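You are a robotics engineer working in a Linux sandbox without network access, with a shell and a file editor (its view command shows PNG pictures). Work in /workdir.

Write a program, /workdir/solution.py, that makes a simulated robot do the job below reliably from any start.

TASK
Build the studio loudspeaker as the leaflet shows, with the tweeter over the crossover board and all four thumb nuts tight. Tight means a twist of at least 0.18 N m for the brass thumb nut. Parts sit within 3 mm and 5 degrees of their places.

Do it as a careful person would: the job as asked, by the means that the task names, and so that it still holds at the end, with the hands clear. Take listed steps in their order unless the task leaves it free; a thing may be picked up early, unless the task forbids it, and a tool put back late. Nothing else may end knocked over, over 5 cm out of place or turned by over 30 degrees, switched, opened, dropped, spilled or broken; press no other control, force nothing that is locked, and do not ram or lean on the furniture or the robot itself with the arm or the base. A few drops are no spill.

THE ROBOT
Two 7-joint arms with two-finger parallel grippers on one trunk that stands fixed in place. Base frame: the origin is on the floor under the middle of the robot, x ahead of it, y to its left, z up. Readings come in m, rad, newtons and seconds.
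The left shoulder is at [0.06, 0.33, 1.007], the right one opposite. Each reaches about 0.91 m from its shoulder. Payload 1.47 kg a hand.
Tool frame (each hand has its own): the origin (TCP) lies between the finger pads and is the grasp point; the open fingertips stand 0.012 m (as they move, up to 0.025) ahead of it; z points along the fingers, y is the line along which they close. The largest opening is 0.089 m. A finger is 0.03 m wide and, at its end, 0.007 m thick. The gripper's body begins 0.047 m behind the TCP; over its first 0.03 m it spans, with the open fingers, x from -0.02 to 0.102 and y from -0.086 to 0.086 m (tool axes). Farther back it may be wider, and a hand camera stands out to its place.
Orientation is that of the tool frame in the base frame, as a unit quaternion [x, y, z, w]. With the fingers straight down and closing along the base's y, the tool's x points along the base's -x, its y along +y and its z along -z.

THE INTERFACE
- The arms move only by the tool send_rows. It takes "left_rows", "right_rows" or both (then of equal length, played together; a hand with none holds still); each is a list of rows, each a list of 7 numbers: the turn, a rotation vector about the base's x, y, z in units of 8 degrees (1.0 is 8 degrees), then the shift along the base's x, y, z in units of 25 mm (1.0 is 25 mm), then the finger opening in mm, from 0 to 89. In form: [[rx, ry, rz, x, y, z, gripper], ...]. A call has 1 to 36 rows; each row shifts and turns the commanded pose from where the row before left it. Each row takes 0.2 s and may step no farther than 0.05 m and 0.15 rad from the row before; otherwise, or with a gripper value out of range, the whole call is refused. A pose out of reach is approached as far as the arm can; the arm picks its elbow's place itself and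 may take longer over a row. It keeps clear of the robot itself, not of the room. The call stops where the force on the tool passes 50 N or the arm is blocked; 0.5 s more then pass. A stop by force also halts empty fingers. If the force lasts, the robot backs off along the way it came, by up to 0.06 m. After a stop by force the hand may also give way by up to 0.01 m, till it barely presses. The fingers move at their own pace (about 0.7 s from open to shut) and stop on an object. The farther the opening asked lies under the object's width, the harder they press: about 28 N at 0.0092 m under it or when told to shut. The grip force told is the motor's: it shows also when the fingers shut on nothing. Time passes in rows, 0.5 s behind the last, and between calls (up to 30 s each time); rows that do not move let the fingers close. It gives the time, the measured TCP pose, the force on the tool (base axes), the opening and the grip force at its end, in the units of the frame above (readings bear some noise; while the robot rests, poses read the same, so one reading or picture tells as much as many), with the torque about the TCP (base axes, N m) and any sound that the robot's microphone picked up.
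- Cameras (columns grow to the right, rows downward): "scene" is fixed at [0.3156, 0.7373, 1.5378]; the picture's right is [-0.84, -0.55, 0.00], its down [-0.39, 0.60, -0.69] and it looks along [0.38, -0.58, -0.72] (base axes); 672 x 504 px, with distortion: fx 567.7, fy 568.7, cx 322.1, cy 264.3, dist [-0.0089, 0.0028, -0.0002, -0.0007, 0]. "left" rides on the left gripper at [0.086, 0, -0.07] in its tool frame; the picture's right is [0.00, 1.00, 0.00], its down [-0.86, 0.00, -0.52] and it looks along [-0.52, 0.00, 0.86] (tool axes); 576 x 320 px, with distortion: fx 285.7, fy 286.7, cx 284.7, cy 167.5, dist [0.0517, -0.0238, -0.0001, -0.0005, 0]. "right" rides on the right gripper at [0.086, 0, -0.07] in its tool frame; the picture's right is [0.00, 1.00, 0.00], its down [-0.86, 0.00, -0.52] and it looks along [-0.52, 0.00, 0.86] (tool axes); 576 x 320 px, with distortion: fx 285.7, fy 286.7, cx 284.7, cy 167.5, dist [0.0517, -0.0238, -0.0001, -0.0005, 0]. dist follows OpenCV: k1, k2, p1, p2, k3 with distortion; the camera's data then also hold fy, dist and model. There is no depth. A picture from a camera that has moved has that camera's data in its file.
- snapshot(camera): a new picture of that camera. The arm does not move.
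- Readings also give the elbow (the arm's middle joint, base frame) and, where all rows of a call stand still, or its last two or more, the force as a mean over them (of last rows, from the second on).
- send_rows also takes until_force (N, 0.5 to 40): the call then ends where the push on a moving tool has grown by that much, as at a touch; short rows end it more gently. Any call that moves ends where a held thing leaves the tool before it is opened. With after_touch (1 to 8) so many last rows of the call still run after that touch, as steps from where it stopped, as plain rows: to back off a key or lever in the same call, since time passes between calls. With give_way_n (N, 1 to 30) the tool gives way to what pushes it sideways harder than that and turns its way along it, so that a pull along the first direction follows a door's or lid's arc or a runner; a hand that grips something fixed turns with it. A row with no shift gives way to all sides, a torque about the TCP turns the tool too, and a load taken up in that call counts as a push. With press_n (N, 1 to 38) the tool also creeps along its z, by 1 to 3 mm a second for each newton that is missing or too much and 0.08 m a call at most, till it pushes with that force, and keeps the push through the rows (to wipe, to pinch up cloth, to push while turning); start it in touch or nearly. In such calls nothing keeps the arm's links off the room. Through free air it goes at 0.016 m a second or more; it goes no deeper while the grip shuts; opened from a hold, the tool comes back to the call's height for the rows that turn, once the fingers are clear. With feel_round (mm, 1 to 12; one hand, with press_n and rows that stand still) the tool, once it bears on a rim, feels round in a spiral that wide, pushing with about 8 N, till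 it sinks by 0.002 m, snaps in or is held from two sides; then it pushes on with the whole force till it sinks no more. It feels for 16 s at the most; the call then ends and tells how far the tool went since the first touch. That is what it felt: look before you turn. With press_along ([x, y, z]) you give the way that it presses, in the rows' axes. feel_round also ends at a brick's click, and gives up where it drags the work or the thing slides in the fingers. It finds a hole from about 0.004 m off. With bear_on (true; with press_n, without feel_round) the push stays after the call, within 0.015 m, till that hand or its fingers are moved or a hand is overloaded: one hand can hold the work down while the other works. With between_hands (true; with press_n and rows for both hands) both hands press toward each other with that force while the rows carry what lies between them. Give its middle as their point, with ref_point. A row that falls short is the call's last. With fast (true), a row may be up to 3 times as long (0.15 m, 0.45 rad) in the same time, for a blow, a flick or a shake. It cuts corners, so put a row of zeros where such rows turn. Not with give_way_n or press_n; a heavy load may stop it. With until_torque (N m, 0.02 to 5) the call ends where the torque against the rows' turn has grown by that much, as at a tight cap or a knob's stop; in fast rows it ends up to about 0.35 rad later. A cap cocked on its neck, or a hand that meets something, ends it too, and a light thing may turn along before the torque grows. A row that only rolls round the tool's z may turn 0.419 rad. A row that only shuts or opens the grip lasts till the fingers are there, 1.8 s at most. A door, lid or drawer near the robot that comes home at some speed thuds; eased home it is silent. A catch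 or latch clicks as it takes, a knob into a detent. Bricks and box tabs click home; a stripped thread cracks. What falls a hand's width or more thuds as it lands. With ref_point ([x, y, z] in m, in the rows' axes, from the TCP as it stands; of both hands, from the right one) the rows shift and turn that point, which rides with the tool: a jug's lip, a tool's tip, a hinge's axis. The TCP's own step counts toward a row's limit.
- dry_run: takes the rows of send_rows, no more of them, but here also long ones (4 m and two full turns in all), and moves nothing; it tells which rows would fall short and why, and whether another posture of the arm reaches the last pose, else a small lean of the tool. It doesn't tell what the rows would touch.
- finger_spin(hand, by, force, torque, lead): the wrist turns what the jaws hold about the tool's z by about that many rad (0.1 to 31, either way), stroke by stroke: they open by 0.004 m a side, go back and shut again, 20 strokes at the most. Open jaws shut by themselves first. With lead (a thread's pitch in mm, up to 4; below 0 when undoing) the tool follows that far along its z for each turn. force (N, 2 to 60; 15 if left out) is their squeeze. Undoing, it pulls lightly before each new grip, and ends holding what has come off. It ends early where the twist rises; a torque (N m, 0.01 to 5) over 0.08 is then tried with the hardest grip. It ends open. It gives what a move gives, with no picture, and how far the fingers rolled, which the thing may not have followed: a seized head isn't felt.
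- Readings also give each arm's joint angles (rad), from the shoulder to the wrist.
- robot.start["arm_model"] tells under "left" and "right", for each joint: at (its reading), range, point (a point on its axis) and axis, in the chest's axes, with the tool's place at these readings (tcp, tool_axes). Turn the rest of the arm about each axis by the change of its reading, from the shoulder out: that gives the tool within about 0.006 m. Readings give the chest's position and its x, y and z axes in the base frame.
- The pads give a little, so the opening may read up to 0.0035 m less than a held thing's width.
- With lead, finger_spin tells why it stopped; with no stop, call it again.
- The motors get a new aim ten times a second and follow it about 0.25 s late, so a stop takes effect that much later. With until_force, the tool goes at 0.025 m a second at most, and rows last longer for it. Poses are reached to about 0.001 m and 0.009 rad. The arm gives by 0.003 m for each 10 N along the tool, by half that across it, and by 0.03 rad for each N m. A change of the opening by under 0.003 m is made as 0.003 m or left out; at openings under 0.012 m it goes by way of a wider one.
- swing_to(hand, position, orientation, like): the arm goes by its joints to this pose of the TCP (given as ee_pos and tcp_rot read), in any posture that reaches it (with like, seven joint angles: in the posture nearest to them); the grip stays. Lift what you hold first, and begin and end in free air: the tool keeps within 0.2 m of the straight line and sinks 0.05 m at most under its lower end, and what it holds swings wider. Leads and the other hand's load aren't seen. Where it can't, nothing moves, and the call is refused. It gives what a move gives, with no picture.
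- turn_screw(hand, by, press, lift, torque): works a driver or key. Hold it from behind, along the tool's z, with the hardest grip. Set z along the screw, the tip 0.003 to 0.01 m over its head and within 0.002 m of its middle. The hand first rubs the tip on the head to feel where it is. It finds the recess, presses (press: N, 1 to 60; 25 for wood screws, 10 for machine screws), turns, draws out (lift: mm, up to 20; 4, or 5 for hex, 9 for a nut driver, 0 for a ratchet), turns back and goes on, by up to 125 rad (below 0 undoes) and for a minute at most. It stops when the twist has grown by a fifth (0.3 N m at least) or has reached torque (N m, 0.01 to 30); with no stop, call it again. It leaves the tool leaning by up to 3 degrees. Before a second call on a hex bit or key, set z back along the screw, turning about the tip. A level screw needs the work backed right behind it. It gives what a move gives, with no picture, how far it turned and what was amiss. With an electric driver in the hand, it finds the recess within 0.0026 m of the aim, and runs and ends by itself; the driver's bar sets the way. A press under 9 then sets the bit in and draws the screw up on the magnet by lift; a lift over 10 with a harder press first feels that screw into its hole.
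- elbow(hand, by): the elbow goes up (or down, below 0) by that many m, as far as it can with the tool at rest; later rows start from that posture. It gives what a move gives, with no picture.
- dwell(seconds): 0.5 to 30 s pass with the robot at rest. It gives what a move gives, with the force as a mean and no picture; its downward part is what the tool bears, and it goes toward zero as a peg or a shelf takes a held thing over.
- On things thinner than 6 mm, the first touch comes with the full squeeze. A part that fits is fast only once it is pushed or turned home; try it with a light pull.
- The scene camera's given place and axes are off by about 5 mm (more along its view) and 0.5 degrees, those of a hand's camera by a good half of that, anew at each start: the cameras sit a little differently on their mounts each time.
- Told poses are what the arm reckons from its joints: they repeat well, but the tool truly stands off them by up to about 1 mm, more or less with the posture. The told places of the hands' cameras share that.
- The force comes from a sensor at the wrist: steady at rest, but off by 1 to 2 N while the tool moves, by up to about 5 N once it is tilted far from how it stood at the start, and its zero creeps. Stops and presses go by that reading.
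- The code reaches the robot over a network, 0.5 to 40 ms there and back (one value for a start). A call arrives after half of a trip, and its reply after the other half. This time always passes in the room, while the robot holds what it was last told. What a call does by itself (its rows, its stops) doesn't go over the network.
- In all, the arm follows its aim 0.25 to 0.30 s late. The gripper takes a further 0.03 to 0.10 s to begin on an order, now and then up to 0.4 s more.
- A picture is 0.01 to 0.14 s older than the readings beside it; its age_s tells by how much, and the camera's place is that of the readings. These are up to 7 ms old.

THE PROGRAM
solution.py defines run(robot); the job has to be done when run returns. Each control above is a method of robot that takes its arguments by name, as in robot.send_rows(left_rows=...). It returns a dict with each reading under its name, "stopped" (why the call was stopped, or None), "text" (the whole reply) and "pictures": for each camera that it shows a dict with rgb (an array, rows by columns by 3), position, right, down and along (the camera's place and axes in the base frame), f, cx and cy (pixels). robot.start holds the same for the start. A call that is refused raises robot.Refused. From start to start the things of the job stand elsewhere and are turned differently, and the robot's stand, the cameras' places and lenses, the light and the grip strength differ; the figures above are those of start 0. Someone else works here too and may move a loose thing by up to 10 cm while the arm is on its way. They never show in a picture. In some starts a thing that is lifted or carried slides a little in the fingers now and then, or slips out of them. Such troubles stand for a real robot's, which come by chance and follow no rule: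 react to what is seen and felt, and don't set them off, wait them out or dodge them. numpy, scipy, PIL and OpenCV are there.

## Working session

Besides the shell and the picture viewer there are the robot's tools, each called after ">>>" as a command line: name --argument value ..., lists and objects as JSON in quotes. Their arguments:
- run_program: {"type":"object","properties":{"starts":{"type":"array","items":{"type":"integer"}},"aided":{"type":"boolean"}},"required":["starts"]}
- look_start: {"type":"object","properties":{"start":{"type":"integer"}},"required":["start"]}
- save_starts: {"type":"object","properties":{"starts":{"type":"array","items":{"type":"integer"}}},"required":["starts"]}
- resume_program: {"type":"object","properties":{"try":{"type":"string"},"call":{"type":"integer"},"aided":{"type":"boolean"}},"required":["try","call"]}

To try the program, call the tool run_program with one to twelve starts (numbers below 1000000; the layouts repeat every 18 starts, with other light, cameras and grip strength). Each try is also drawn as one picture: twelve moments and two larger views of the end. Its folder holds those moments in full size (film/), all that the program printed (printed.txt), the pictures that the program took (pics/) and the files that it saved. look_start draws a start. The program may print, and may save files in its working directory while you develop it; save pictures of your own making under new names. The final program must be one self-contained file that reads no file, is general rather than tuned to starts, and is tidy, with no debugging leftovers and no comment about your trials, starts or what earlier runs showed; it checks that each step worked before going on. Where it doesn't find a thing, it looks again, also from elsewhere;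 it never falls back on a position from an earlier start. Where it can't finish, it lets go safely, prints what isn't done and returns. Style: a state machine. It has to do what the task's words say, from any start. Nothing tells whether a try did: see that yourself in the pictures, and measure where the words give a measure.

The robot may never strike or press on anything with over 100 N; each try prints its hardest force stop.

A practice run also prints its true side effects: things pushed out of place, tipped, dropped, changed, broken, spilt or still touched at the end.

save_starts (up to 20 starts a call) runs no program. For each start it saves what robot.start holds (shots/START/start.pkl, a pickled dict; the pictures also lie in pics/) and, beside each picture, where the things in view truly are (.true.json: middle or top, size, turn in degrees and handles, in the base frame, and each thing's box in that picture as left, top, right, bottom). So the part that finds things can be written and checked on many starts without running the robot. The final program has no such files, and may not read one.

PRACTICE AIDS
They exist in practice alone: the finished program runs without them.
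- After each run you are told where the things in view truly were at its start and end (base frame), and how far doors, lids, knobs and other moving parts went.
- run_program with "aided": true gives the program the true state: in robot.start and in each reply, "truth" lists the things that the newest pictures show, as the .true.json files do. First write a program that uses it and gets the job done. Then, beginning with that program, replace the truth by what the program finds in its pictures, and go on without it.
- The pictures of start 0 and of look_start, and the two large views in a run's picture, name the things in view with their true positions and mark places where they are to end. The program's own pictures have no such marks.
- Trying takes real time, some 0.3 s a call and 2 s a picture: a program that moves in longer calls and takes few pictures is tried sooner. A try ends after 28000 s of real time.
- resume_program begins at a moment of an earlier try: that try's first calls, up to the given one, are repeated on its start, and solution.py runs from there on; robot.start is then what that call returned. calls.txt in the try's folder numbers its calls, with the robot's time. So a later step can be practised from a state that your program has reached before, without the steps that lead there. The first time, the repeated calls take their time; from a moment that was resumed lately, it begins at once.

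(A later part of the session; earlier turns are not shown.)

View /workdir/runs/030_start56/film.png

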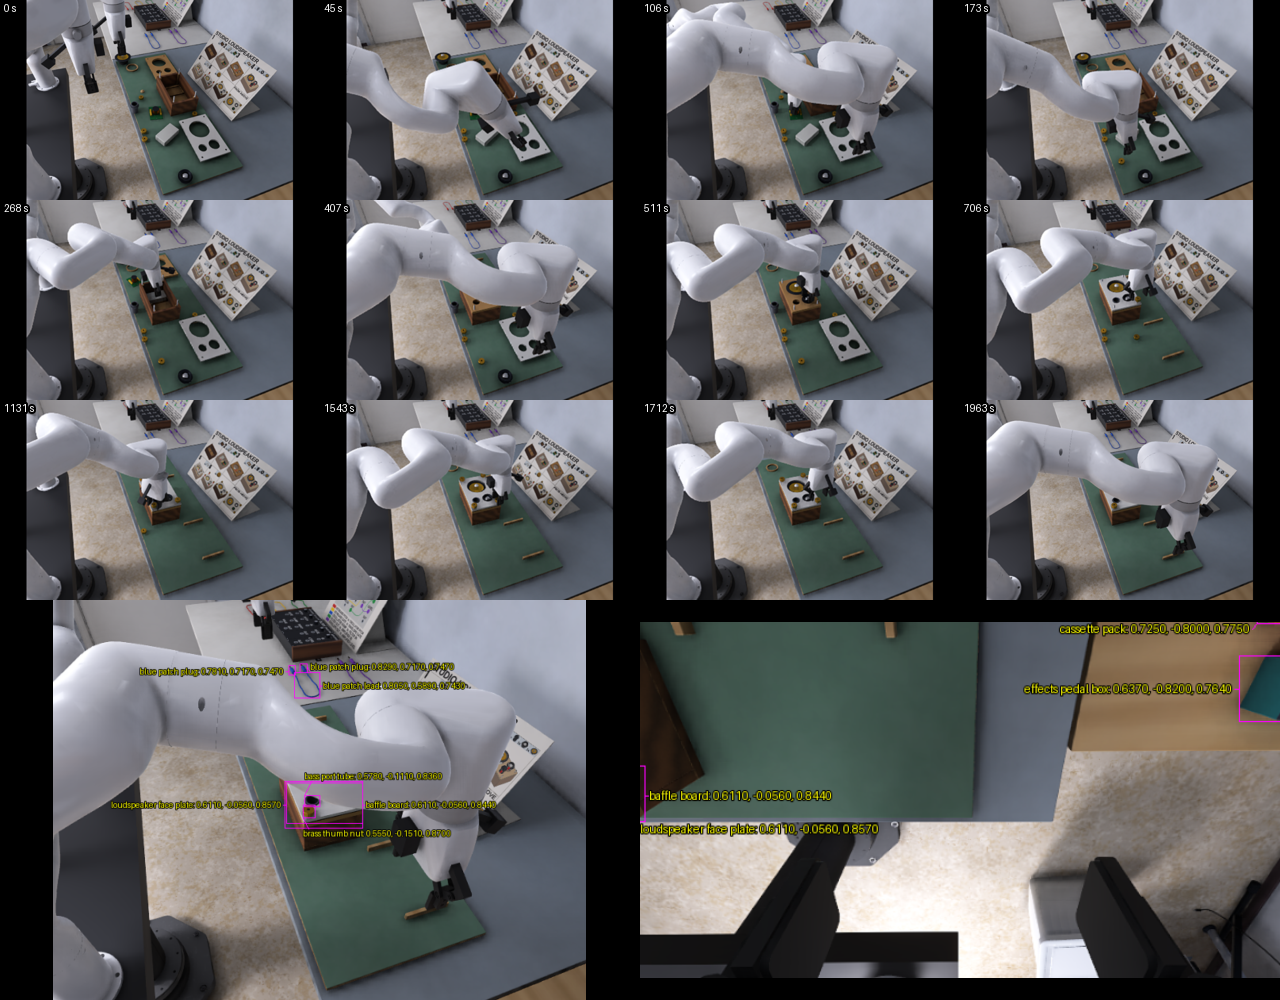

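```bash
cd /workdir && cp solution.py my/final_ok_030.py && cat src/20_hand.py src/40_bench.py
```

```text
# ----------------------------------------------------------------- the hands

ROW_TURN, ROW_SHIFT, ROWS_PER_CALL = 8 * DEG, 0.025, 36
WIDE_OPEN, NEARLY_SHUT = 0.089, 0.014
CAMERA_MOUNT = np.array([0.086, 0.0, -0.07])
CAMERA_TILT = 31.2 * DEG
WRIST_BACK, WRIST_ASIDE, WRIST_REACH, WRIST_FOLD = 0.247, 0.076, 0.638, 0.30
LAST_STRETCH = 7 * MM    # what the arm can add to that when nearly straight
WRIST_ROLL = 140 * DEG
ELBOW_UP = [0.0, -0.2, 0.0, 2.0, 0.0, 1.33, 0.0]
MOST_TWIST = 0.8         # of the upper arm, which creeps from move to move and costs reach


def tip_ahead(opening):
    """How far the fingertips stand ahead of the TCP: they swing on 55 mm links."""
    return np.sqrt(0.055 ** 2 - (opening / 2 - 0.009) ** 2) - 0.030


@lru_cache
def hand_skin(opening):
    return np.vstack([solid.skin(8 * MM if solid.z1 > -0.07 else 14 * MM) for solid in hand_solids(opening)])


class Hand:
    """One arm: tracks its commanded pose and turns pose targets into rows."""

    def __init__(self, robot, side):
        self.robot, self.side = robot, side
        self.sign = 1 if side == "left" else -1
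        self.shoulder = np.add(robot.start["arm_model"][side]["point"][0], robot.start["chest position"])
        self.drawn_in = Pose(self.shoulder + (0.32, 0.08 * self.sign, 0.03), FINGERS_DOWN)
        self.parked = Pose(self.shoulder + (0.56, 0.13 * self.sign, 0.02), FINGERS_DOWN)
        self.readings = {}
        self.mount_error = np.zeros(6)
        self.balance = (0.0, 0.0, np.log(85))
        self.note(robot.start)
        self.aim, self.opening_aim = self.pose, self.opening

    def note(self, reply):
        prefix = self.side + "_"
        self.readings.update({k[len(prefix):]: v for k, v in reply.items() if k.startswith(prefix)})
        return reply

    @property
    def pose(self):
        return Pose(np.array(self.readings["ee_pos"]), Rotation.from_quat(self.readings["tcp_rot"]).as_matrix())

    @property
    def opening(self):
        return self.readings["opening"]

    @property
    def force(self):
        return np.array(self.readings["ft_force"])

    def roll(self, pose):
        """The wrist's turn at this pose, from the middle of its range."""
        return wrap(split_attitude(pose.R)[0] - bearing(pose.p - self.shoulder))

    def wrist(self, pose):
        """Where the wrist's joints meet at this pose."""
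        flange = pose.p - WRIST_BACK * pose.R[:, 2]
        outward = flange - self.shoulder
        outward -= (outward @ pose.R[:, 2]) * pose.R[:, 2]
        return flange - WRIST_ASIDE * outward / norm(outward)

    def spare_reach(self, pose):
        """How much farther the arm could stretch at this pose; below zero it can't take it."""
        stretch = norm(self.wrist(pose) - self.shoulder)
        return min(WRIST_REACH - stretch, stretch - WRIST_FOLD, 0.2 * (WRIST_ROLL - abs(self.roll(pose))))

    def hull(self, pose, opening):
        """The gripper, the wrist and the forearm as balls: their middles and radii."""
        skin, wrist = pose.apply(hand_skin(round(opening, 3))), self.wrist(pose)
        inward = (self.shoulder - wrist) / norm(self.shoulder - wrist)
        arm = [pose.p - back * pose.R[:, 2] for back in (0.17, 0.21, 0.25)] + [wrist + d * inward for d in (0, 0.06, 0.12)]
        return np.vstack([skin, arm]), np.r_[np.zeros(len(skin)), [0.045] * 3, [0.06] * 3]

    def nearest(self, pose):
        """The pose, drawn toward the shoulder as far as it takes to reach it."""
        while norm(self.wrist(pose) - self.shoulder) > WRIST_REACH:
            pose = pose.shifted(-3 * MM * level(bearing(pose.p - self.shoulder)))
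        return pose

    def downward(self, target):
        """The way to a target below: across first, then straight down."""
        return [target.at_height(max(self.aim.p[2], target.p[2])), target]

    def path(self, start, end, speed, spin):
        """Poses for one row each: eased, and turning the way that the wrist allows."""
        ends = [(bearing(pose.p - self.shoulder) + self.roll(pose), split_attitude(pose.R)[1]) for pose in (start, end)]
        (heading, lean), (to_heading, to_lean) = ends
        angle = np.hypot(to_heading - heading, norm(to_lean - lean))
        count = int(np.ceil(max(norm(end.p - start.p) / speed, angle / spin, 0.01)))
        steps = np.array([0.5] + [1.0] * (count - 1) + [0.5]) if count > 1 else np.ones(1)
        return [Pose(start.p + s * (end.p - start.p),
                     turn(lean + s * (to_lean - lean)) @ attitude(heading + s * (to_heading - heading)))
                for s in np.cumsum(steps) / steps.sum()]

    def play(self, poses, **options):
        """Sends one row for each pose. Returns why it was stopped, if it was."""
        for first in range(0, len(poses), ROWS_PER_CALL):
            rows = []
            for pose in poses[first:first + ROWS_PER_CALL]:
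                rows.append([*(turn_vector(pose.R @ self.aim.R.T) / ROW_TURN).tolist(),
                             *((pose.p - self.aim.p) / ROW_SHIFT).tolist(),
                             float(np.clip(self.opening_aim / MM, 0, 89))])
                self.aim = pose
            reply = self.note(self.robot.send_rows(**{self.side + "_rows": rows}, **options))
            if reply["stopped"] or "press_n" in options or "give_way_n" in options:
                self.aim = self.pose
                if "left the tool" in (reply["stopped"] or ""):
                    raise Trouble("the held thing has slipped out")
                return reply["stopped"]
        return None

    def move(self, *targets, speed=0.04, spin=0.12, **options):
        poses, start = [], self.aim
        for target in targets:
            poses += self.path(start, target, speed, spin)
            start = target
        return self.play(poses, **options)

    def go(self, *targets, **options):
        """A move through free air, which has to arrive."""
        for way in (targets, targets[-1:]):
            stopped = self.move(*way, **options)
            miss, twist = self.pose.p - self.aim.p, turn_vector(self.pose.R @ self.aim.R.T)
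            if not stopped and norm(miss) < 4 * MM and norm(twist) < 2 * DEG:
                self.aim = self.aim.nudged(0.25 * np.r_[miss, twist])
                return
            trace("  missed", stopped, miss / MM, twist / DEG)  #D
            self.aim = self.pose
            if stopped or norm(miss) > 0.02:
                break
        raise Trouble(f"the {self.side} arm did not get where it was sent ({stopped or 'it fell short'})")

    def settle(self, target, within=0.4 * MM, **options):
        """Goes to the target and corrects until the reading agrees with it."""
        self.go(target, **options)
        for attempt in range(6):
            miss = np.r_[target.p - self.pose.p, turn_vector(target.R @ self.pose.R.T)]
            if norm(miss[:2]) < within * (1 + attempt / 6) and norm(miss[3:]) < 0.4 * DEG:
                return
            self.play([self.aim.nudged(0.7 * miss).raised(2 * MM), self.aim.nudged(0.7 * miss)])

    def lower(self, depth, force, up=UP):
        """Creeps straight down until it touches something. Returns how much of the way is left."""
        start, before = self.aim, self.pose.p
        count = int(np.ceil(depth / (1.3 * MM)))
        self.play([start.shifted(-up * depth * (i + 1) / count) for i in range(count)], until_force=force)
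        return depth - (before - self.pose.p) @ up

    def feel_down(self):
        """Presses down lightly, in a small spiral, until the tool sinks."""
        self.play([self.aim] * 2, press_n=8, press_along=[0, 0, -1], feel_round=3)

    def set_opening(self, opening):
        self.opening_aim = opening
        self.play([self.aim])

    def spin(self, angle, **options):
        """Turns what is between the fingers clockwise, stroke by stroke; they end open."""
        reply = self.note(self.robot.finger_spin(hand=self.side, by=float(angle), **options))
        self.aim, self.opening_aim = self.pose, self.opening
        return reply

    def unwind(self):
        """Rolls the wrist back to the middle of its range."""
        start, roll = self.aim, self.readings["joint angles"][-1]
        count = int(abs(roll) / 0.3) + 1
        self.play([Pose(start.p, start.R @ turn(self.sign * roll * (i + 1) / count * UP)) for i in range(count)])

    def straighten(self):
        """Takes the elbow-up posture, with the wrist in the middle of its range, well away from the bench."""
        quaternion = Rotation.from_matrix(self.drawn_in.R).as_quat()
        self.note(self.robot.swing_to(hand=self.side, position=self.drawn_in.p.tolist(),
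                                      orientation=quaternion.tolist(), like=ELBOW_UP))
        self.aim = self.pose

    def picture(self):
        reply = self.note(self.robot.snapshot(camera=self.side))
        return Picture(reply["pictures"][self.side], self)


# ------------------------------------------------------- what lies on the bench

ENOUGH_ROOM = 12 * MM
LEAST_CONFIDENCE = 0.34      # colour score times edge quality, for the cabinet to count as found
PLATE_RISER = 16 * MM


class Bench:
    """Where each thing of the kit lies, as far as it is known."""

    def __init__(self):
        self.board, self.cabinet = Thing(KIT_BOARD), Thing(CABINET)
        self.parts = [Thing(kind) for kind in LEAFLET_ORDER]

    def part(self, kind):
        return next(part for part in self.parts if part.kind is kind)

    @property
    def loose(self):
        return [part for part in self.parts if not part.seat]

    @property
    def movable(self):
        """The loose parts that can be put anywhere on the board."""
        return [part for part in self.loose if part.kind not in PLATES]

    @property
    def missing(self):
        """The things that have to be looked for, the big ones first."""
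        lost = [thing for thing in (self.cabinet, *self.loose) if not thing.pose or thing.look_at is not None]
        return sorted(lost, key=lambda thing: -thing.kind.radius)

    @property
    def due(self):
        """The parts whose turn it is."""
        return [part for part in self.loose if part.kind is self.loose[0].kind]

    @property
    def uppermost(self):
        return next((part for part in map(self.part, PLATES[::-1]) if part.seat), self.cabinet)

    def seats(self, kind):
        """The free places of this sort of part, in the cabinet's frame."""
        taken = [part.seat for part in self.parts]
        return [seat for seat in (NUT_SEATS if kind is NUT else [kind.seat]) if seat not in taken]

    def put_cabinet(self, pose):
        self.cabinet.pose = Pose.flat(*pose.p, pose.yaw)
        for part in self.parts:
            if part.seat:
                part.pose = self.cabinet.pose @ part.seat

    def seat(self, part, seat):
        part.seat, part.pose, part.gap = seat, self.cabinet.pose @ seat, THREAD_LENGTH * (part.kind is NUT)

    def seat_taken(self, kind, pose, loosely=False):
        """The free place in which a part of this sort sits at this pose, or in which it hangs loosely, if any."""
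        most_height, most_tilt = (17 * MM, 12 * DEG) if loosely or kind is NUT else (2.5 * MM, (1.2 if kind in PLATES else 3) * DEG)
        for seat in self.seats(kind):
            off = (self.cabinet.pose @ seat).inverse() @ pose
            if (norm(off.p[:2]) < 3.5 * MM and -3 * MM < off.p[2] < most_height and off.tilt < most_tilt
                    and not (kind.symmetry and abs(wrap(off.yaw, kind.symmetry)) > 5 * DEG)):
                return seat
        return None

    def imagined(self, thing, pose, cabinet_pose, when_due=True):
        """A copy of the bench and of a part in it, with both put elsewhere and, if asked, the earlier steps done."""
        other, index = Bench(), self.parts.index(thing)
        other.board, other.parts = self.board, [replace(part) for part in self.parts]
        for part in other.parts[:LEAFLET_ORDER.index(thing.kind) * when_due]:
            part.seat = part.kind.seat
        other.put_cabinet(cabinet_pose)
        other.parts[index].pose = pose
        return other, other.parts[index]

    def things(self, *ignore):
        return [thing for thing in (self.cabinet, *self.parts) if thing.pose and thing not in ignore]

    def bodies(self, *ignore):
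        """All that stands up from the board."""
        return [(self.board.pose, KIT_BOARD.solids[1:]), *self.screens(*ignore)]

    def screens(self, *ignore):
        """The things that can hide others in a picture."""
        return [thing.body() for thing in self.things(*ignore)]

    def room(self, points, radii, *ignore):
        """How far these balls keep from everything, up to what is enough. They may come nearer to the board."""
        over = min((solid.distance(self.board.pose.local(points)) - radii).min() for solid in (TABLE, KIT_BOARD.solids[0]))
        least = min(ENOUGH_ROOM, 6 * (over - 1.2 * MM))
        for pose, solids in self.bodies(*ignore):
            local = pose.local(points)
            size = max(np.hypot(abs(s.x) + s.hx, abs(s.y) + s.hy) + s.r for s in solids) + ENOUGH_ROOM
            near = (local[:, 2] - radii < max(s.z1 for s in solids) + ENOUGH_ROOM) & (norm(local[:, :2]) - radii < size)
            if near.any():
                least = min(least, *((solid.distance(local[near]) - radii[near]).min() for solid in solids))
        return least

    def rise_needed(self, points, radii, *ignore):
        """How far these balls have to be raised to have enough room over all that is under them."""
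        rise = self.board.pose.p[2] - (points[:, 2] - radii).min()
        for pose, solids in self.bodies(*ignore):
            local = pose.local(points)
            for solid in solids:
                over = solid.side_distance(local) < radii + ENOUGH_ROOM
                rise = (solid.z1 - local[:, 2] + radii)[over].max(initial=rise)
        return rise + ENOUGH_ROOM

    def floor(self, point):
        """The height of the board, or of the table beside it, under a point."""
        on_board = KIT_BOARD.solids[0].side_distance(self.board.pose.local(point)) < 0
        return self.board.pose.p[2] + (0 if on_board else TABLE.z1)

    def top(self, point):
        """The height of the uppermost thing under a point."""
        tops = [pose.p[2] + solid.z1 for pose, solids in self.bodies() for solid in solids
                if solid.side_distance(pose.local(point)) < 0]
        return max([self.floor(point), *tops])

    def surface(self, points, *ignore):
        """The height of what a part would lie on there: the table, the board, the cabinet's floor or a plate."""
        height = np.full(points.shape[:-1], self.board.pose.p[2] + TABLE.z1)
        for thing in (self.board, *self.things(*ignore)):
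            if thing.kind in (KIT_BOARD, CABINET, *PLATES) and thing.pose.tilt < 5 * DEG:
                slab = thing.kind.solids[0]
                over = slab.side_distance(thing.pose.local(points)) < 4 * MM
                height[over] = np.maximum(height[over], thing.pose.p[2] + slab.z1)
        return height

    @property
    def safe_height(self):
        """A height over everything on the bench. A plate that leans on the cabinet may stand higher than that."""
        top = self.board.pose.p[2] + CABINET.height
        plates = [plate.pose.apply(plate.kind.hulls[0])[:, 2].max() if plate.pose else top + 0.07 for plate in map(self.part, PLATES)]
        return max(top, *plates) + 0.019

    def find_cabinet(self, pictures):
        """Finds the cabinet by the uppermost of what is built. Returns whether it did."""
        board, top, screens = self.board.pose, self.uppermost, [part.body() for part in self.loose if part.pose]
        seat = top.seat or UPRIGHT
        for score, guess in Overhead(pictures, board.p, (0.27, 0.5)).candidates(top.kind, board.p[2] + seat.p[2]):
            near = sorted(pictures, key=lambda picture: norm((picture.camera.p - guess.p)[:2]))[:3]
            fit = fit_edges(top.kind, guess, near, screens=screens)
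            trace("  cabinet", fit.pose.p, round(fit.pose.yaw / DEG), round(score, 2), round(fit.quality, 2))  #D
            if score * fit.quality > LEAST_CONFIDENCE:
                ways = turned(top.kind, fit.pose @ seat.inverse())
                if self.cabinet.pose:
                    self.put_cabinet(min(ways, key=lambda pose: abs(wrap(pose.yaw - self.cabinet.pose.yaw))))
                else:
                    self.put_cabinet(max(ways, key=lambda pose: fit_edges(
                        BLOCK_BAY, pose, near[:1], [0.5 * MM] * 2 + [FIXED] * 4, spans=(3, 2, 2)).quality))
                self.cabinet.look_at = None
                return True
        return False
```

```bash
cd /workdir && cat src/50_plan.py; cat dev/x_drop.py dev/x_short.py
```

```text
# ------------------------------------------------------------------ planning

HEADINGS = np.arange(0, 360, 15) * DEG
LEANS = np.array([0, 8, -8, 16, -16, 24, -24, 28, 32, -32, 36, 40, 48, 58]) * DEG     # the extremes are a right angle apart
LEAST_ROOM, GOOD_ROOM = 1.5 * MM, 5 * MM
MOST_EASE = GOOD_ROOM + 0.15 * ENOUGH_ROOM
RELEASE_PLAY, OVER_THE_FLOOR = 7 * MM, 2.5 * MM
MOST_RELAYS = 8


@dataclass
class Move:
    """One hand takes a thing and brings it somewhere."""
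    hand: Hand
    thing: Thing
    grip: Grip
    grasp: Pose                  # the tool in the thing's frame
    lean: float
    ease: float = 0.0
    target: Pose = None
    seat: Pose = None            # set if the target is a place in the cabinet
    route: tuple = ()            # the poses that the cabinet is slid through
    held: bool = False


def under_pad(lean):
    """How far the corners of a leaning finger reach below the middle of its pad."""
    return max(PAD_DEPTH * np.cos(lean) + 10 * MM * abs(np.sin(lean)), FINGER_HALF_WIDTH * MM * abs(np.sin(lean)))


def grasps(bench, thing, grip, lean):
    """Tool poses in the thing's frame, with the fingers closing about level and leaning by `lean`."""
    axes = thing.pose @ grip.pose
    any_heading = HEADINGS if abs(axes.R[2, 2]) > np.cos(8 * DEG) else bearing(axes.R[2]) + LENGTHWAYS
    for heading in grip.headings or any_heading:
        across = axes.R @ level(heading + np.pi / 2)
        facing = bearing(across) - np.pi / 2
        R = turn(np.arcsin(np.clip(across[2], -1, 1)) * level(facing)) @ attitude(facing, lean, facing)
        slant = np.arccos(np.clip(-R[:, 2] @ axes.R[:, 2], -1, 1))
        rise = max(under_pad(slant) - grip.ledge, 0)
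        if abs(across[2]) < 0.6 and rise < 6.5 * MM and (slant < np.pi / 2 or np.isinf(grip.ledge)):
            pad = axes.p + rise * axes.R[:, 2]
            if lean > 20 * DEG and bench.floor(pad - 0.025 * level(facing)) > bench.floor(pad):
                pad += 7 * MM * R[:, 0]      # the fingers pass over the board's edge
            pad[2] = max(pad[2], bench.floor(pad) + OVER_THE_FLOOR + under_pad(lean))
            grasp = thing.pose.inverse() @ Pose(pad - (tip_ahead(grip.width) - PAD_DEPTH) * R[:, 2], R)
            corners = grasp.apply([(x, 0, tip_ahead(grip.width)) for x in (-10 * MM, 10 * MM)])
            if thing.kind not in PLATES or corners[:, 2].max() < thing.kind.height - 2.5 * MM:
                yield grasp      # in a round hole a finger bears on both its corners


def approach(move):
    """From which way, and from how far, the fingers come in so that they pass on both sides of what they take."""
    thing, tool = move.thing, move.thing.pose @ move.grasp
    up = thing.pose.R[:, 2] if thing.kind in PLATES else UP - tool.R[:, 1] * tool.R[2, 1]
    up = up / norm(up)
    rims = CABINET.solids[1].rims()[:, :3] if thing.kind is CABINET else thing.kind.rims
    return up, (thing.pose.apply(rims) @ up).max() + 0.012 - (tool.apply(hand_skin(move.grip.width)) @ up).min()


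def nut_grip(hand, pose):
    """The tool's pose for turning a nut, with the wrist in the middle of its range."""
    return Pose(pose.apply(NUT.middle) + UP * (tip_ahead(NUT.grips[0].width) - PAD_DEPTH),
                attitude(bearing(pose.p - hand.shoulder)))


def lowest(move, pose):
    """The height of the lowest point of the fingers and the held thing, with that at `pose`."""
    return min((pose @ move.grasp).apply(hand_skin(move.grip.width))[:, 2].min(), pose.apply(move.thing.kind.rims)[:, 2].min())


def lifted(bench, move, pose):
    """The tool's pose over `pose` at which the thing and the fingers pass over everything."""
    return (pose @ move.grasp).raised(max(bench.safe_height - lowest(move, pose), 0.02))


def detour(bench, move, start, end):
    """The tool's pose halfway, such that the held thing passes over other things as little as may be."""
    hand, held = move.hand, move.grasp.inverse()
    direct = hand.path(start, end, 0.005, 0.03)
    halfway, steps = direct[(len(direct) - 1) // 2], np.arange(-8, 9) * 0.025 * (move.thing.kind not in PLATES)
    shifts = np.array(list(product(steps, steps, [0.0])))
    shares = np.linspace(0, 1, 20)[:, None, None]
    turning, costs = (halfway @ held).p + shifts, 0.1 * norm(shifts)
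    for tip in ((start @ held).p, (end @ held).p):
        points = tip + shares * (turning - tip)
        free = -KIT_BOARD.solids[0].side_distance(bench.board.pose.local(points))
        for pose, solids in bench.screens(move.thing):
            free = np.min([free, *(solid.side_distance(pose.local(points)) for solid in solids)], 0)
        costs += norm(turning - tip) * (1 + 3 * np.clip(1 - free / 0.03, 0, 3)).mean(0)
    options = (halfway.shifted(shift) for shift in shifts[np.argsort(costs)[:40]])
    return next((tool for tool in options if hand.spare_reach(tool.at_height(bench.safe_height + 0.04)) > 0.01), halfway)


def low_way(bench, move, target):
    """Tool poses that carry the held thing to the target no higher than what lies on the way demands."""
    hand, start, end = move.hand, move.hand.aim, target.at_height(move.hand.aim.p[2])
    halfway = detour(bench, move, start, end)
    way = hand.path(start, halfway, 0.015, 0.1) + hand.path(halfway, end, 0.015, 0.1)
    way, needed = [start, *map(hand.nearest, way[:-1]), way[-1]], []
    for tool in way:
        points, radii = hand.hull(tool, move.grip.width)
        load = (tool @ move.grasp.inverse()).apply(move.thing.kind.rims)
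        needed.append(tool.p[2] + bench.rise_needed(np.vstack([points, load]), np.r_[radii, 0 * load[:, 0]], move.thing))
    needed[0], needed[-1] = max(needed[0], start.p[2]), max(needed[-1], target.p[2])
    hill = np.minimum(np.maximum.accumulate(needed), np.maximum.accumulate(needed[::-1])[::-1])
    rows_apart = np.abs(np.arange(len(way))[:, None] - np.arange(len(way)))
    heights = (hill - 0.018 * np.maximum(rows_apart - 1, 0)).max(1)
    return [tool.at_height(z) for tool, z in zip(way, heights)]


def viewpoints(bench, hand, point, count, distance):
    """Tool poses, over everything, from which the hand's camera sees a point from sides as different as may be."""
    options = []
    for heading, lean in product(HEADINGS[::2], (0, CAMERA_TILT, 50 * DEG)):
        R = attitude(heading, lean, bearing(point - hand.shoulder))
        sight, tool = R @ (-np.sin(CAMERA_TILT), 0, np.cos(CAMERA_TILT)), Pose(point - R @ CAMERA_MOUNT, R)
        if sight[2] < -0.72:
            too_low = bench.safe_height - tool.apply(hand_skin(WIDE_OPEN))[:, 2].min()
            tool = tool.shifted(-sight * max(too_low / -sight[2], distance))
            in_sight = unhidden(tool.apply(CAMERA_MOUNT), point[None], [bench.cabinet.body()])[0]
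            if in_sight and hand.spare_reach(tool) > 0 and bench.board.pose.local(tool.p)[0] < 0.17:
                options.append((sight, tool))
    chosen = sorted(options, key=lambda option: option[0][2])[:1]
    while 0 < len(chosen) < min(count, len(options)):
        chosen.append(max(options, key=lambda option: min(norm(option[0] - sight) for sight, _ in chosen)))
    return sorted((tool for _, tool in chosen), key=hand.roll)


def room_at(bench, move, pose, play):
    """The least of the arm's spare reach and the hand's clearance, holding the thing at this pose."""
    hand, tool = move.hand, pose @ move.grasp
    reach = hand.spare_reach(tool)
    if reach > -LAST_STRETCH:
        reach = min(reach, hand.spare_reach(lifted(bench, move, pose)))
    reach = LEAST_ROOM + 0.4 * (reach + LAST_STRETCH)
    if reach < LEAST_ROOM:
        return reach
    if move.grip.headings and (move.thing is bench.cabinet or move.seat and pose is not move.thing.pose):
        return min(reach, ENOUGH_ROOM)      # these have but one grip, and it suits their places
    return min(reach, bench.room(*hand.hull(tool, move.grip.width + play), move.thing))


def ease_at(bench, move, pose, play):
    """How well a hold at this pose suits: roomy, upright, with the wrist unwound and the thing in the camera's view."""
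    room, tool = room_at(bench, move, pose, play), pose @ move.grasp
    if room < LEAST_ROOM:
        return -np.inf
    eye, points = (bench.cabinet.pose.local(p) for p in (tool.raised(0.03).apply(CAMERA_MOUNT), pose.p[None]))
    enter, leave = CABINET_BULK.crossing(eye, points, 5 * MM)
    hidden = enter[0] < min(leave[0], 1) and not bench.cabinet.covers(pose.p)
    return (min(room, GOOD_ROOM) + 0.15 * room - 7 * MM * norm(split_attitude(tool.R)[1])
            - 0.5 * MM * move.hand.roll(tool) ** 2 - 2.5 * MM * hidden)


def pick_ups(bench, hands, thing, grips, leans):
    """The ways to take a thing, the easiest first."""
    found = []
    for grip, lean, hand in product(grips, leans, hands):
        moves = [Move(hand, thing, grip, grasp, lean) for grasp in grasps(bench, thing, grip, lean)]
        for move in moves:
            failures = sum(norm(turn_vector(R.T @ thing.pose.R @ move.grasp.R)) < 20 * DEG for R in thing.failed)
            move.ease = ease_at(bench, move, thing.pose, grip.play) - grip.drawback - 4 * MM * failures
        moves = sorted((move for move in moves if move.ease > -np.inf), key=lambda move: -move.ease)
        found += moves if thing.kind.symmetry or thing.pose.tilt > 8 * DEG else moves[:1]
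    return sorted(found, key=lambda move: -move.ease)


def can_pick(hands, bench, thing, room):
    return any(room_at(bench, Move(hand, thing, grip, grasp, lean), thing.pose, grip.play) > room
               for lean, grip, hand in product(LEANS, thing.kind.grips, hands) for grasp in grasps(bench, thing, grip, lean))


def best_move(bench, picks, targets):
    """The easiest way to go from one of the pick-ups to one of its targets."""
    best, least = None, -np.inf
    for pick in picks:
        for target in targets(pick) if pick.ease + MOST_EASE > least else ():
            ease = pick.ease + ease_at(bench, pick, target, RELEASE_PLAY)
            if ease > least:
                best, least = replace(pick, target=target, ease=ease), ease
    return best


def plan_fitting(bench, hands, thing):
    """A move straight into the cabinet."""
    most = thing.kind.most_slant * DEG
    leans = LEANS[np.abs(np.abs(LEANS) - thing.pose.tilt) < most]
    picks = [pick for pick in pick_ups(bench, hands, thing, thing.kind.grips[:1], leans)
             if -pick.grasp.R[2, 2] > np.cos(most)]
    moves = (best_move(bench, [replace(pick, seat=seat) for pick in picks],
                       lambda pick: turned(thing.kind, bench.cabinet.pose @ seat)) for seat in bench.seats(thing.kind))
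    return first(moves)


def standings(move, spot, tilt):
    """The poses in which the held thing can be stood on a spot at this tilt."""
    kind, across = move.thing.kind, move.grasp.R[:, 1]
    if abs(across[2]) > 0.7:
        ups = [level(bearing(-move.grasp.R[:, 2]))] * (tilt == 90)
    else:
        ups = [np.cos(tilt * DEG) * UP + np.sin(tilt * DEG) * level(bearing(across) + side) for side in CROSSWAYS]
    for up in ups[:2 if tilt % 180 else 1]:
        R = Rotation.align_vectors([UP, (0, 1, 0)], [up, across], [1e6, 1])[0].as_matrix()
        heading, lean = split_attitude(R @ move.grasp.R)
        if LEANS.min() - 4 * DEG < lean @ level(heading - np.pi / 2) < LEANS.max() + 4 * DEG:
            for yaw in HEADINGS:
                pose = kind.stood(turn(yaw * UP) @ R).shifted(spot)
                finger = (pose @ move.grasp).apply(hand_skin(move.grip.width))[:, 2].min()
                yield pose.raised(np.clip(spot[2] + OVER_THE_FLOOR - finger, 0, 4 * MM))


def free_spots(bench, thing, keep_clear=()):
    """Spots on the board with room for a thing, the roomiest and nearest first."""
    board, size = bench.board.pose, thing.kind.radius
    grid = np.stack(np.meshgrid(np.arange(-0.155, 0.08, 0.015), np.arange(-0.42, 0.43, 0.015), [0.0]), -1).reshape(-1, 3)
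    spots = board.apply(grid)
    room = np.minimum(-3 * KIT_BOARD.solids[0].side_distance(grid) - 1.5 * size, 0.06 + size)
    for pose, solids in [*bench.bodies(thing), *keep_clear]:
        for solid in solids:
            room = np.minimum(room, solid.side_distance(pose.local(spots)) - 0.25 * solid.z1)
    room -= size
    merit = room - 0.05 * norm(spots - thing.middle) - 0.05 * np.abs(spots[:, 1]) - 0.3 * np.maximum(grid[:, 0], 0)
    chosen = []
    for index in np.argsort(-merit):
        if room[index] > 5 * MM and all(norm(spots[index] - spot) > 0.04 for spot in chosen):
            chosen.append(spots[index])
    return chosen[:10]


def plan_relay(bench, hands, thing, keep_clear=(), cabinet_pose=None):
    """A move to a free spot from which a part can go on: upright, or as much nearer to it as one grip allows."""
    if thing.relays >= MOST_RELAYS:
        return None
    picks, makeshift = pick_ups(bench, hands, thing, thing.kind.grips, LEANS), None
    if thing.rails:
        return best_move(bench, picks, lambda pick: [thing.rails])
    for tilt in (tilt for tilt in thing.kind.tilts if tilt < thing.pose.tilt / DEG + 35):
        for spot in free_spots(bench, thing, keep_clear):
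            move = best_move(bench, picks, lambda pick: standings(pick, spot, tilt))
            if move and can_go_on(hands, *bench.imagined(thing, move.target, cabinet_pose or bench.cabinet.pose)):
                return move
            makeshift = makeshift or move
    return makeshift


def can_go_on(hands, bench, thing):
    if thing.pose.tilt < 8 * DEG:
        return plan_fitting(bench, hands, thing)
    spot = np.r_[thing.middle[:2], bench.floor(thing.middle)]
    tilts = [tilt for tilt in thing.kind.tilts if tilt < thing.pose.tilt / DEG - 20]
    return best_move(bench, pick_ups(bench, hands, thing, thing.kind.grips, LEANS),
                     lambda pick: (pose for tilt in tilts for pose in standings(pick, spot, tilt)))


def plan_unblocking(bench, hands, thing):
    """Takes a neighbour away from a part that the hands can't get at."""
    keep_clear = [(Pose.flat(*thing.middle), (drum(100, 0, 0),))]
    neighbours = sorted((part for part in bench.movable if part is not thing), key=lambda part: norm(part.middle - thing.middle))
    return first(plan_relay(bench, hands, part, keep_clear) for part in neighbours
                 if norm(part.middle - thing.middle) < 0.09 + part.kind.radius)


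def stud_reach(hands, cabinet_pose):
    """The spare reach at the worst of the studs, for the hand that is better placed there."""
    over = [cabinet_pose.apply(seat.p) + 0.055 * UP for seat in NUT_SEATS]
    return min(max(hand.spare_reach(Pose(point, FINGERS_DOWN)) for hand in hands) for point in over)


def sweep(route):
    """The cabinet's poses, closely spaced, along a route."""
    return [Pose(a.p + share * (b.p - a.p), b.R) for a, b in zip(route, route[1:])
            for share in np.linspace(0, 1, 2 + int(norm(b.p - a.p) / 0.015))]


def gap(body, poses):
    """How near the cabinet comes to a body while it passes through these poses."""
    pose, solids = body
    rim = pose.apply(np.vstack([solid.rims()[::2, :3] for solid in solids]))
    return min(CABINET_BULK.side_distance(at.local(rim)).min() for at in poses)


def plan_slide(bench, hands):
    """Finds where the cabinet should stand, so that every stud and every loose part can be reached.

    Returns the route there and the parts that lie in the way, or None if it stands well as it is.
    """
    start, board = bench.cabinet.pose, bench.board.pose
    fixed = [(board, KIT_BOARD.solids[1:]), *(bench.part(kind).body() for kind in PLATES)]
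    outside = [part for part in bench.movable if not bench.cabinet.covers(part.middle)]
    far = [part for part in outside if part.middle[0] > start.p[0]]
    near = [part for part in outside if part not in far]

    def frees_far_parts(pose, room):
        return all(can_pick(hands, *bench.imagined(part, part.pose, pose, when_due=False), room) for part in far)

    if stud_reach(hands, start) > 0 and frees_far_parts(start, LEAST_ROOM):
        return None
    options, here = [], board.local(start.p)
    least_gap = min(5 * MM, *(gap(body, [start]) for body in fixed)) - 1e-6
    for x, y in product(np.arange(-0.095, 0.06, 0.008), np.arange(-0.16, 0.161, 0.008)):
        end = Pose.flat(*board.apply((x, y, 0))[:2], start.p[2], start.yaw)
        reach = stud_reach(hands, end)
        if reach < 4 * MM or min(gap(body, [end]) for body in fixed) < 5 * MM:
            continue
        for aside in (y, here[1], np.clip(y, -0.035, 0.035)):
            route = [start, *(Pose(np.r_[board.apply((u, aside, 0))[:2], start.p[2]], start.R) for u in (here[0], x)), end]
            poses = sweep(route)
            if min(gap(body, poses) for body in fixed) > least_gap:
                in_way = [part for part in near if gap(part.body(), poses) < 6 * MM or gap(part.body(), [end]) < 18 * MM]
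                options.append((0.03 * len(in_way) + 0.3 * norm(end.p - start.p) - min(reach, 0.02), route, in_way))
                break
    options.sort(key=lambda option: option[0])
    tried = []
    for _, route, in_way in options:
        if all(norm(route[-1].p - place) > 0.015 for place in tried):
            if frees_far_parts(route[-1], 3 * MM):
                break
            tried.append(route[-1].p)
    else:
        if not options or stud_reach(hands, start) > 0:
            return None
        _, route, in_way = options[0]
    close = [part for part in near if part not in in_way and part.relays < 2 and gap(part.body(), route[-1:]) < 0.06]
    return route, in_way + [part for part in close if not can_go_on(hands, *bench.imagined(part, part.pose, route[-1]))]


def plan_room(bench, hands):
    """The next move toward bringing the cabinet to where it should stand."""
    slide = not bench.part(BAFFLE).seat and bench.cabinet.relays < 3 and plan_slide(bench, hands)
    if not slide:
        return None
    route, in_way = slide
    if not in_way:
        picks = pick_ups(bench, hands, bench.cabinet, CABINET.grips, [0])
        return best_move(bench, [replace(pick, route=route) for pick in picks], lambda pick: route[-1:])
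    keep_clear = [(pose, (CABINET_BULK,)) for pose in sweep(route)]
    goes_in_first = any(part.kind in (BLOCK, CROSSOVER) for part in in_way)
    return (goes_in_first and plan_fitting(bench, hands, bench.due[0])
            or first(plan_relay(bench, hands, part, keep_clear, route[-1]) for part in in_way)
            or first(plan_unblocking(bench, hands, part) for part in in_way))


def plan_next(bench, hands):
    """The next move: the leaflet's steps in their order, with room made for them where it lacks."""
    cabinet, due = bench.cabinet, bench.due
    fallen_in = [part for part in bench.movable if cabinet.covers(part.middle)]
    out_of_reach = (part for part in bench.movable if part.middle[0] > cabinet.pose.p[0] + 0.07
                    and not can_go_on(hands, *bench.imagined(part, part.pose, cabinet.pose)))
    fittings = filter(None, (plan_fitting(bench, hands, part) for part in due))
    return (first(part in due and plan_fitting(bench, hands, part) or plan_relay(bench, hands, part) for part in fallen_in)
            or plan_room(bench, hands)
            or first(plan_relay(bench, hands, part) for part in out_of_reach)
            or max(fittings, key=lambda move: move.ease, default=None)
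            or first(plan(bench, hands, part) for plan in (plan_relay, plan_unblocking) for part in due))
DROP_RATE = 0.6; MOST_TROUBLES = 40
def STOP(job): return job.state in (State.TIGHTEN,)
Assembly.run_down = lambda self: ([setattr(p, 'gap', 0.0) for p in self.bench.parts], State.CHOOSE)[1]
def STOP(job): return job.state in (State.TIGHTEN,)
Assembly.run_down = lambda self: ([setattr(p, 'gap', 0.0) for p in self.bench.parts], State.CHOOSE)[1]
```

```bash
cd /workdir && cat dev/wrap.py; cat my/g.sh; cat src/45_finder.py
```

```text
_picture = Hand.picture; _truth = []
def _logged(self):
    p = _picture(self)
    p.entry = dict(data=p.data, side=self.side, p=p.tool.p, R=p.tool.R, opening=self.opening, tag=_calls[0], mount=self.mount_error.copy(), dots=[], fits=[], board_z=None)
    p.entry['truth'] = _truth[0] if _truth else None
    _pics.append(p.entry)
    return p
Hand.picture = _logged
def print(*a):
    trace('!!', *a)
    if 'left the tool' not in str(a) or not DROP_RATE: __builtins_print(f'[{_calls[0]}]', str(a[0])[:110])
DROP_RATE = 0.0; DROP_SEED = 0; DROP_KINDS = None
class Counting:
    def __init__(s, robot, start=None):
        s.r = robot; s.start = start or robot.start; s.Refused = robot.Refused; s.job = None; s.move = None; s.left = None
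        s.rng = np.random.default_rng([DROP_SEED, int(1e4 * abs(s.start['left_ee_pos'][0])), int(1e4 * abs(s.start['right_ee_pos'][1]))])
    def test_drop(s, kw):
        """practice only: lets go in mid-carry so that the recovery can be tested"""
        m = s.job.move
        if not (DROP_RATE and m and m.held and s.job.state in (State.TAKE, State.FIT, State.SET_DOWN)): return None
        if m is not s.move:
            s.move = m; way = norm(m.target.p - m.thing.pose.p) + (.16 if m.seat else .03)
            s.left = s.rng.uniform(0, way) if s.rng.random() < DROP_RATE and (not DROP_KINDS or m.thing.kind.name in DROP_KINDS) else np.inf
        key = m.hand.side + '_rows'; rows = kw.get(key)
        if not rows or len(kw) > 1: return None
        for i, row in enumerate(rows):
            s.left -= norm(np.array(row[3:6])) * ROW_SHIFT
            if s.left < 0:
                s.left = np.inf; wide = min(m.hand.opening / MM + 7, 89)
                reply = dict(s.r.send_rows(**{key: [*rows[:i], [*row[:6], wide], [0] * 6 + [wide], [0] * 6 + [wide], [0] * 6 + [max(row[6], 12.5) if row[6] > 12 else row[6]]]}))
                reply['stopped'] = 'TEST: the held thing left the tool'
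                return reply
    def __getattr__(s, name):
        def call(**kw):
            _calls[0] += 1
            reply = name == 'send_rows' and s.test_drop(kw) or getattr(s.r, name)(**kw)
            if reply.get('stopped') and 'as much as was asked' not in reply['stopped'] or name == 'finger_spin' or 'feel_round' in kw: trace('    ~', name, reply.get('stopped'), '|', reply['text'].split(']]')[-1].split('truth')[0][:TEXT].replace('\n', ' ; ') if not reply.get('stopped') else '')
            if reply.get('truth') is not None: _truth[:] = [reply['truth']]
            return reply
        return call
TEXT = 600
RESUME = None
def EXPERIMENT(job): job.run()
def run(robot):
    import traceback
    t0 = time.process_time()
    try:
        if RESUME:
            call, start, state = pickle.loads(zlib.decompress(base64.b64decode(RESUME)))
            _calls[0] = call
            job = Assembly(Counting(robot, {**start, **robot.start})); restore(job, state)
        else:
            job = Assembly(Counting(robot))
        job.robot.job = job
        EXPERIMENT(job)
    except StopIteration: pass
    except Exception: __builtins_print(traceback.format_exc()[-1500:])
    __builtins_print('calls', _calls[0], 'pics', len(_pics), 'cpu', round(time.process_time() - t0))
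    open('trace.txt', 'w').write('\n'.join(_lines) + '\n')
    pickle.dump(_pics, open('log.pkl', 'wb')); pickle.dump(_states, open('states.pkl', 'wb'))
#!/bin/bash
# g.sh RUN [from [to]] : short story of a run
awk -F'[][]' -v a=${2:-0} -v b=${3:-99999} '$2>=a && $2<=b' /workdir/runs/$1/trace.txt | grep -E "${P:-FIT |RELAY|SLIDE |!!|drop|TRUTH}" | grep -v "== \|not done" | sed -E 's/\(stopped in row ([0-9]+) \([a-z]+ hand\): the held.*/slip r\1/; s/the [a-z]+ arm did not get where it was sent//; s/ \[[0-9, ]+\] \[\(/ truth /; s/ +/ /g' | cut -c1-${W:-130}


# --------------------------------------------------------------- finding a part

LYING = np.array([3 * MM, 3 * MM, FIXED, FIXED, FIXED, 0.15])
RAISED = np.array([3 * MM, 3 * MM, 3 * MM, FIXED, FIXED, 0.15])
LEANING = np.array([3 * MM, 3 * MM, 3 * MM, 0.15, 0.15, 0.15])
IN_ITS_SEAT = np.array([3 * MM, 3 * MM, 2 * MM, 0.03, 0.03, 0.05])
SURE, LIKELY, POSSIBLE = 0.62, 0.45, 0.3


@dataclass
class Sighting:
    pose: Pose
    likeness: float
    confidence: float


class Finder:
    """Finds a part in pictures by its colours, its silhouette and its edges, however it lies."""

    def __init__(self, bench, thing, pictures):
        self.bench, self.thing, self.kind, self.pictures = bench, thing, thing.kind, pictures
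        self.screens = bench.screens(thing)
        lookalikes = [other.body() for other in bench.things(thing) if set(other.kind.colours) & set(self.kind.colours)]
        board = [(bench.board.pose, KIT_BOARD.solids[:1]), *bench.screens()]
        self.evidence = {picture: picture.evidence(self.kind, lookalikes, board) for picture in pictures}

    def suspects(self, centre, reach, heights):
        """Points at which the pictures agree on a blob of the part's colours and size, the clearest first."""
        kind, peaks = self.kind, []
        grid = np.dstack(np.meshgrid(*[np.arange(c - r, c + r, kind.radius / 5) for c, r in zip(centre, reach)], [0.0]))
        ground = self.bench.surface(grid, self.thing) + min(kind.height, kind.radius) / 2
        for height in heights:
            points, votes = grid + (ground + height)[..., None] * UP, []
            for picture, evidence in self.evidence.items():
                vote = cv2.remap(evidence, picture.project(points).astype(np.float32), None, cv2.INTER_LINEAR)
                vote[vote != 0] *= unhidden(picture.camera.p, points[vote != 0], self.screens)
                votes.append(vote)
            share = np.maximum(votes, 0).sum(0) / (np.abs(votes).sum(0) + 0.3)
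            blob = cv2.GaussianBlur(share, (0, 0), 2.5) - cv2.GaussianBlur(share, (0, 0), 7)
            top = (blob == cv2.dilate(blob, np.ones((7, 7)))) & (blob > 0.1)
            peaks += zip(blob[top], points[top])
        chosen = []
        for _, point in sorted(peaks, key=lambda peak: -peak[0]):
            if all(norm(point - other) > kind.radius for other in chosen):
                chosen.append(point)
        return chosen

    def windows(self, point):
        near = sorted((picture for picture in self.pictures if picture.frames(point, -10)),
                      key=lambda picture: norm(picture.camera.p - point))[:4]
        ground = self.bench.surface(point + self.kind.rims * (1, 1, 0), self.thing).min()
        return {picture: Window(picture, self.evidence[picture], self.kind, point, ground, self.screens) for picture in near}

    def guesses(self, windows, point, turns, lying):
        """For each turn the pose near the point at which the silhouette agrees best, the best first."""
        kind, found = self.kind, []
        steps = np.linspace(-0.7, 0.7, 19) * norm(kind.rims - kind.centre).max()
        centres = point + np.stack(np.meshgrid(steps, steps, [0.0] if lying else steps), -1).reshape(19, -1, 3)
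        ground = self.bench.surface(centres, self.thing)
        cells = [window.cells(centres) for window in windows]
        over_holes = self.bench.part(BAFFLE).seat and self.bench.cabinet.covers(point) and kind not in PLATES
        for R in turns:
            least = ground - ((kind.rims - kind.centre) @ R[2]).min()
            if lying:
                centres[..., 2] = least
                cells = [window.cells(centres) for window in windows]
            pose, score, weight = Pose(point - R @ kind.centre, R), 0, 0
            for window, at in zip(windows, cells):
                stencil = window.stencil(pose)
                agreement = cv2.filter2D(window.evidence, -1, stencil, borderType=cv2.BORDER_CONSTANT)
                score, weight = score + cv2.remap(agreement, at, None, cv2.INTER_LINEAR), weight + np.abs(stencil).sum()
            score = score / weight * (centres[..., 2] > least - (0.8 * kind.height if over_holes else 4 * MM))
            found.append((score.max(), pose.shifted(centres.reshape(-1, 3)[score.argmax()] - point)))
        distinct = []
        for _, pose in sorted(found, key=lambda entry: -entry[0]):
            axes = [2, 0] if kind.symmetry else [2]
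            if all((pose.R * other.R).sum(0)[axes].min() < np.cos(40 * DEG) for other in distinct):
                distinct.append(pose)
        return distinct

    def sighting(self, point, may_lean):
        """The likeliest pose of the part near a point."""
        kind, windows, found = self.kind, self.windows(point), []
        pictures, windows = list(windows), list(windows.values())
        if not windows:
            return None
        ways = [(self.guesses(windows, point, kind.rests(tilt), True)[:3], LYING, 0) for tilt in kind.tilts]
        if may_lean:     # the less plain ways to lie have a small handicap
            ways += [(self.guesses(windows, point, kind.rests(tilt), False)[:2], RAISED, 0.025) for tilt in kind.tilts]
            ways.append((self.guesses(windows, point, kind.leanings, False)[:5], LEANING, 0.065))
        seats = [self.bench.cabinet.pose @ seat for seat in self.bench.seats(kind)]
        ways.append(([seat for seat in seats if norm((seat.p - point)[:2]) < kind.radius], IN_ITS_SEAT, 0))
        for guesses, freedom, handicap in ways:
            for guess in guesses:
                fit = fit_edges(kind, guess, pictures, kind.blur * freedom, screens=self.screens, spans=(7, 7, 5, 3, 2, 2))
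                alike = likeness(windows, fit.pose)
                found.append(Sighting(fit.pose, alike, alike * np.sqrt(fit.quality) - handicap))
                found[-1].how = "LRFS"[[freedom is f for f in (LYING, RAISED, LEANING, IN_ITS_SEAT)].index(True)]  #D
        self.all = found  #D
        return max(found, key=lambda sighting: sighting.confidence, default=None)

    def find(self, centre, reach, may_lean):
        """The likeliest pose of the part in a stretch of the bench."""
        best = None
        for point in self.suspects(centre, reach, (0, 0.04, 0.08) if may_lean else (0,))[:5]:
            for _ in range(2):
                sighting = self.sighting(point, may_lean)
                if not sighting or sighting.likeness < 0.4:
                    break
                if not best or sighting.confidence > best.confidence:
                    best = sighting
                point, before = sighting.pose.apply(self.kind.centre), point
                if norm(point - before) < 0.3 * self.kind.radius:
                    break
            if best and best.confidence > SURE:
                break
        return best


def search_bench(bench, pictures):
    """Looks all over the bench for what is missing. What is not plainly there is marked for a closer look."""
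    if bench.cabinet in bench.missing and not bench.find_cabinet(pictures):
        return
    for part in bench.missing:
        sighting = Finder(bench, part, pictures).find(bench.board.pose.p + (0.03, 0, 0), (0.25, 0.58), part.kind in PLATES)
        trace("  sighting", part.kind.name, sighting and (sighting.pose.p, round(sighting.pose.tilt / DEG), round(sighting.confidence, 2)))  #D
        if sighting and sighting.confidence > LIKELY and sighting.pose.tilt < 5 * DEG and not bench.cabinet.covers(sighting.pose.p):
            part.pose = sighting.pose
        elif sighting and sighting.confidence > POSSIBLE:
            part.look_at = sighting.pose.apply(part.kind.centre)
            if part.kind is NUT:
                return       # the next nut would be found in the same place
```

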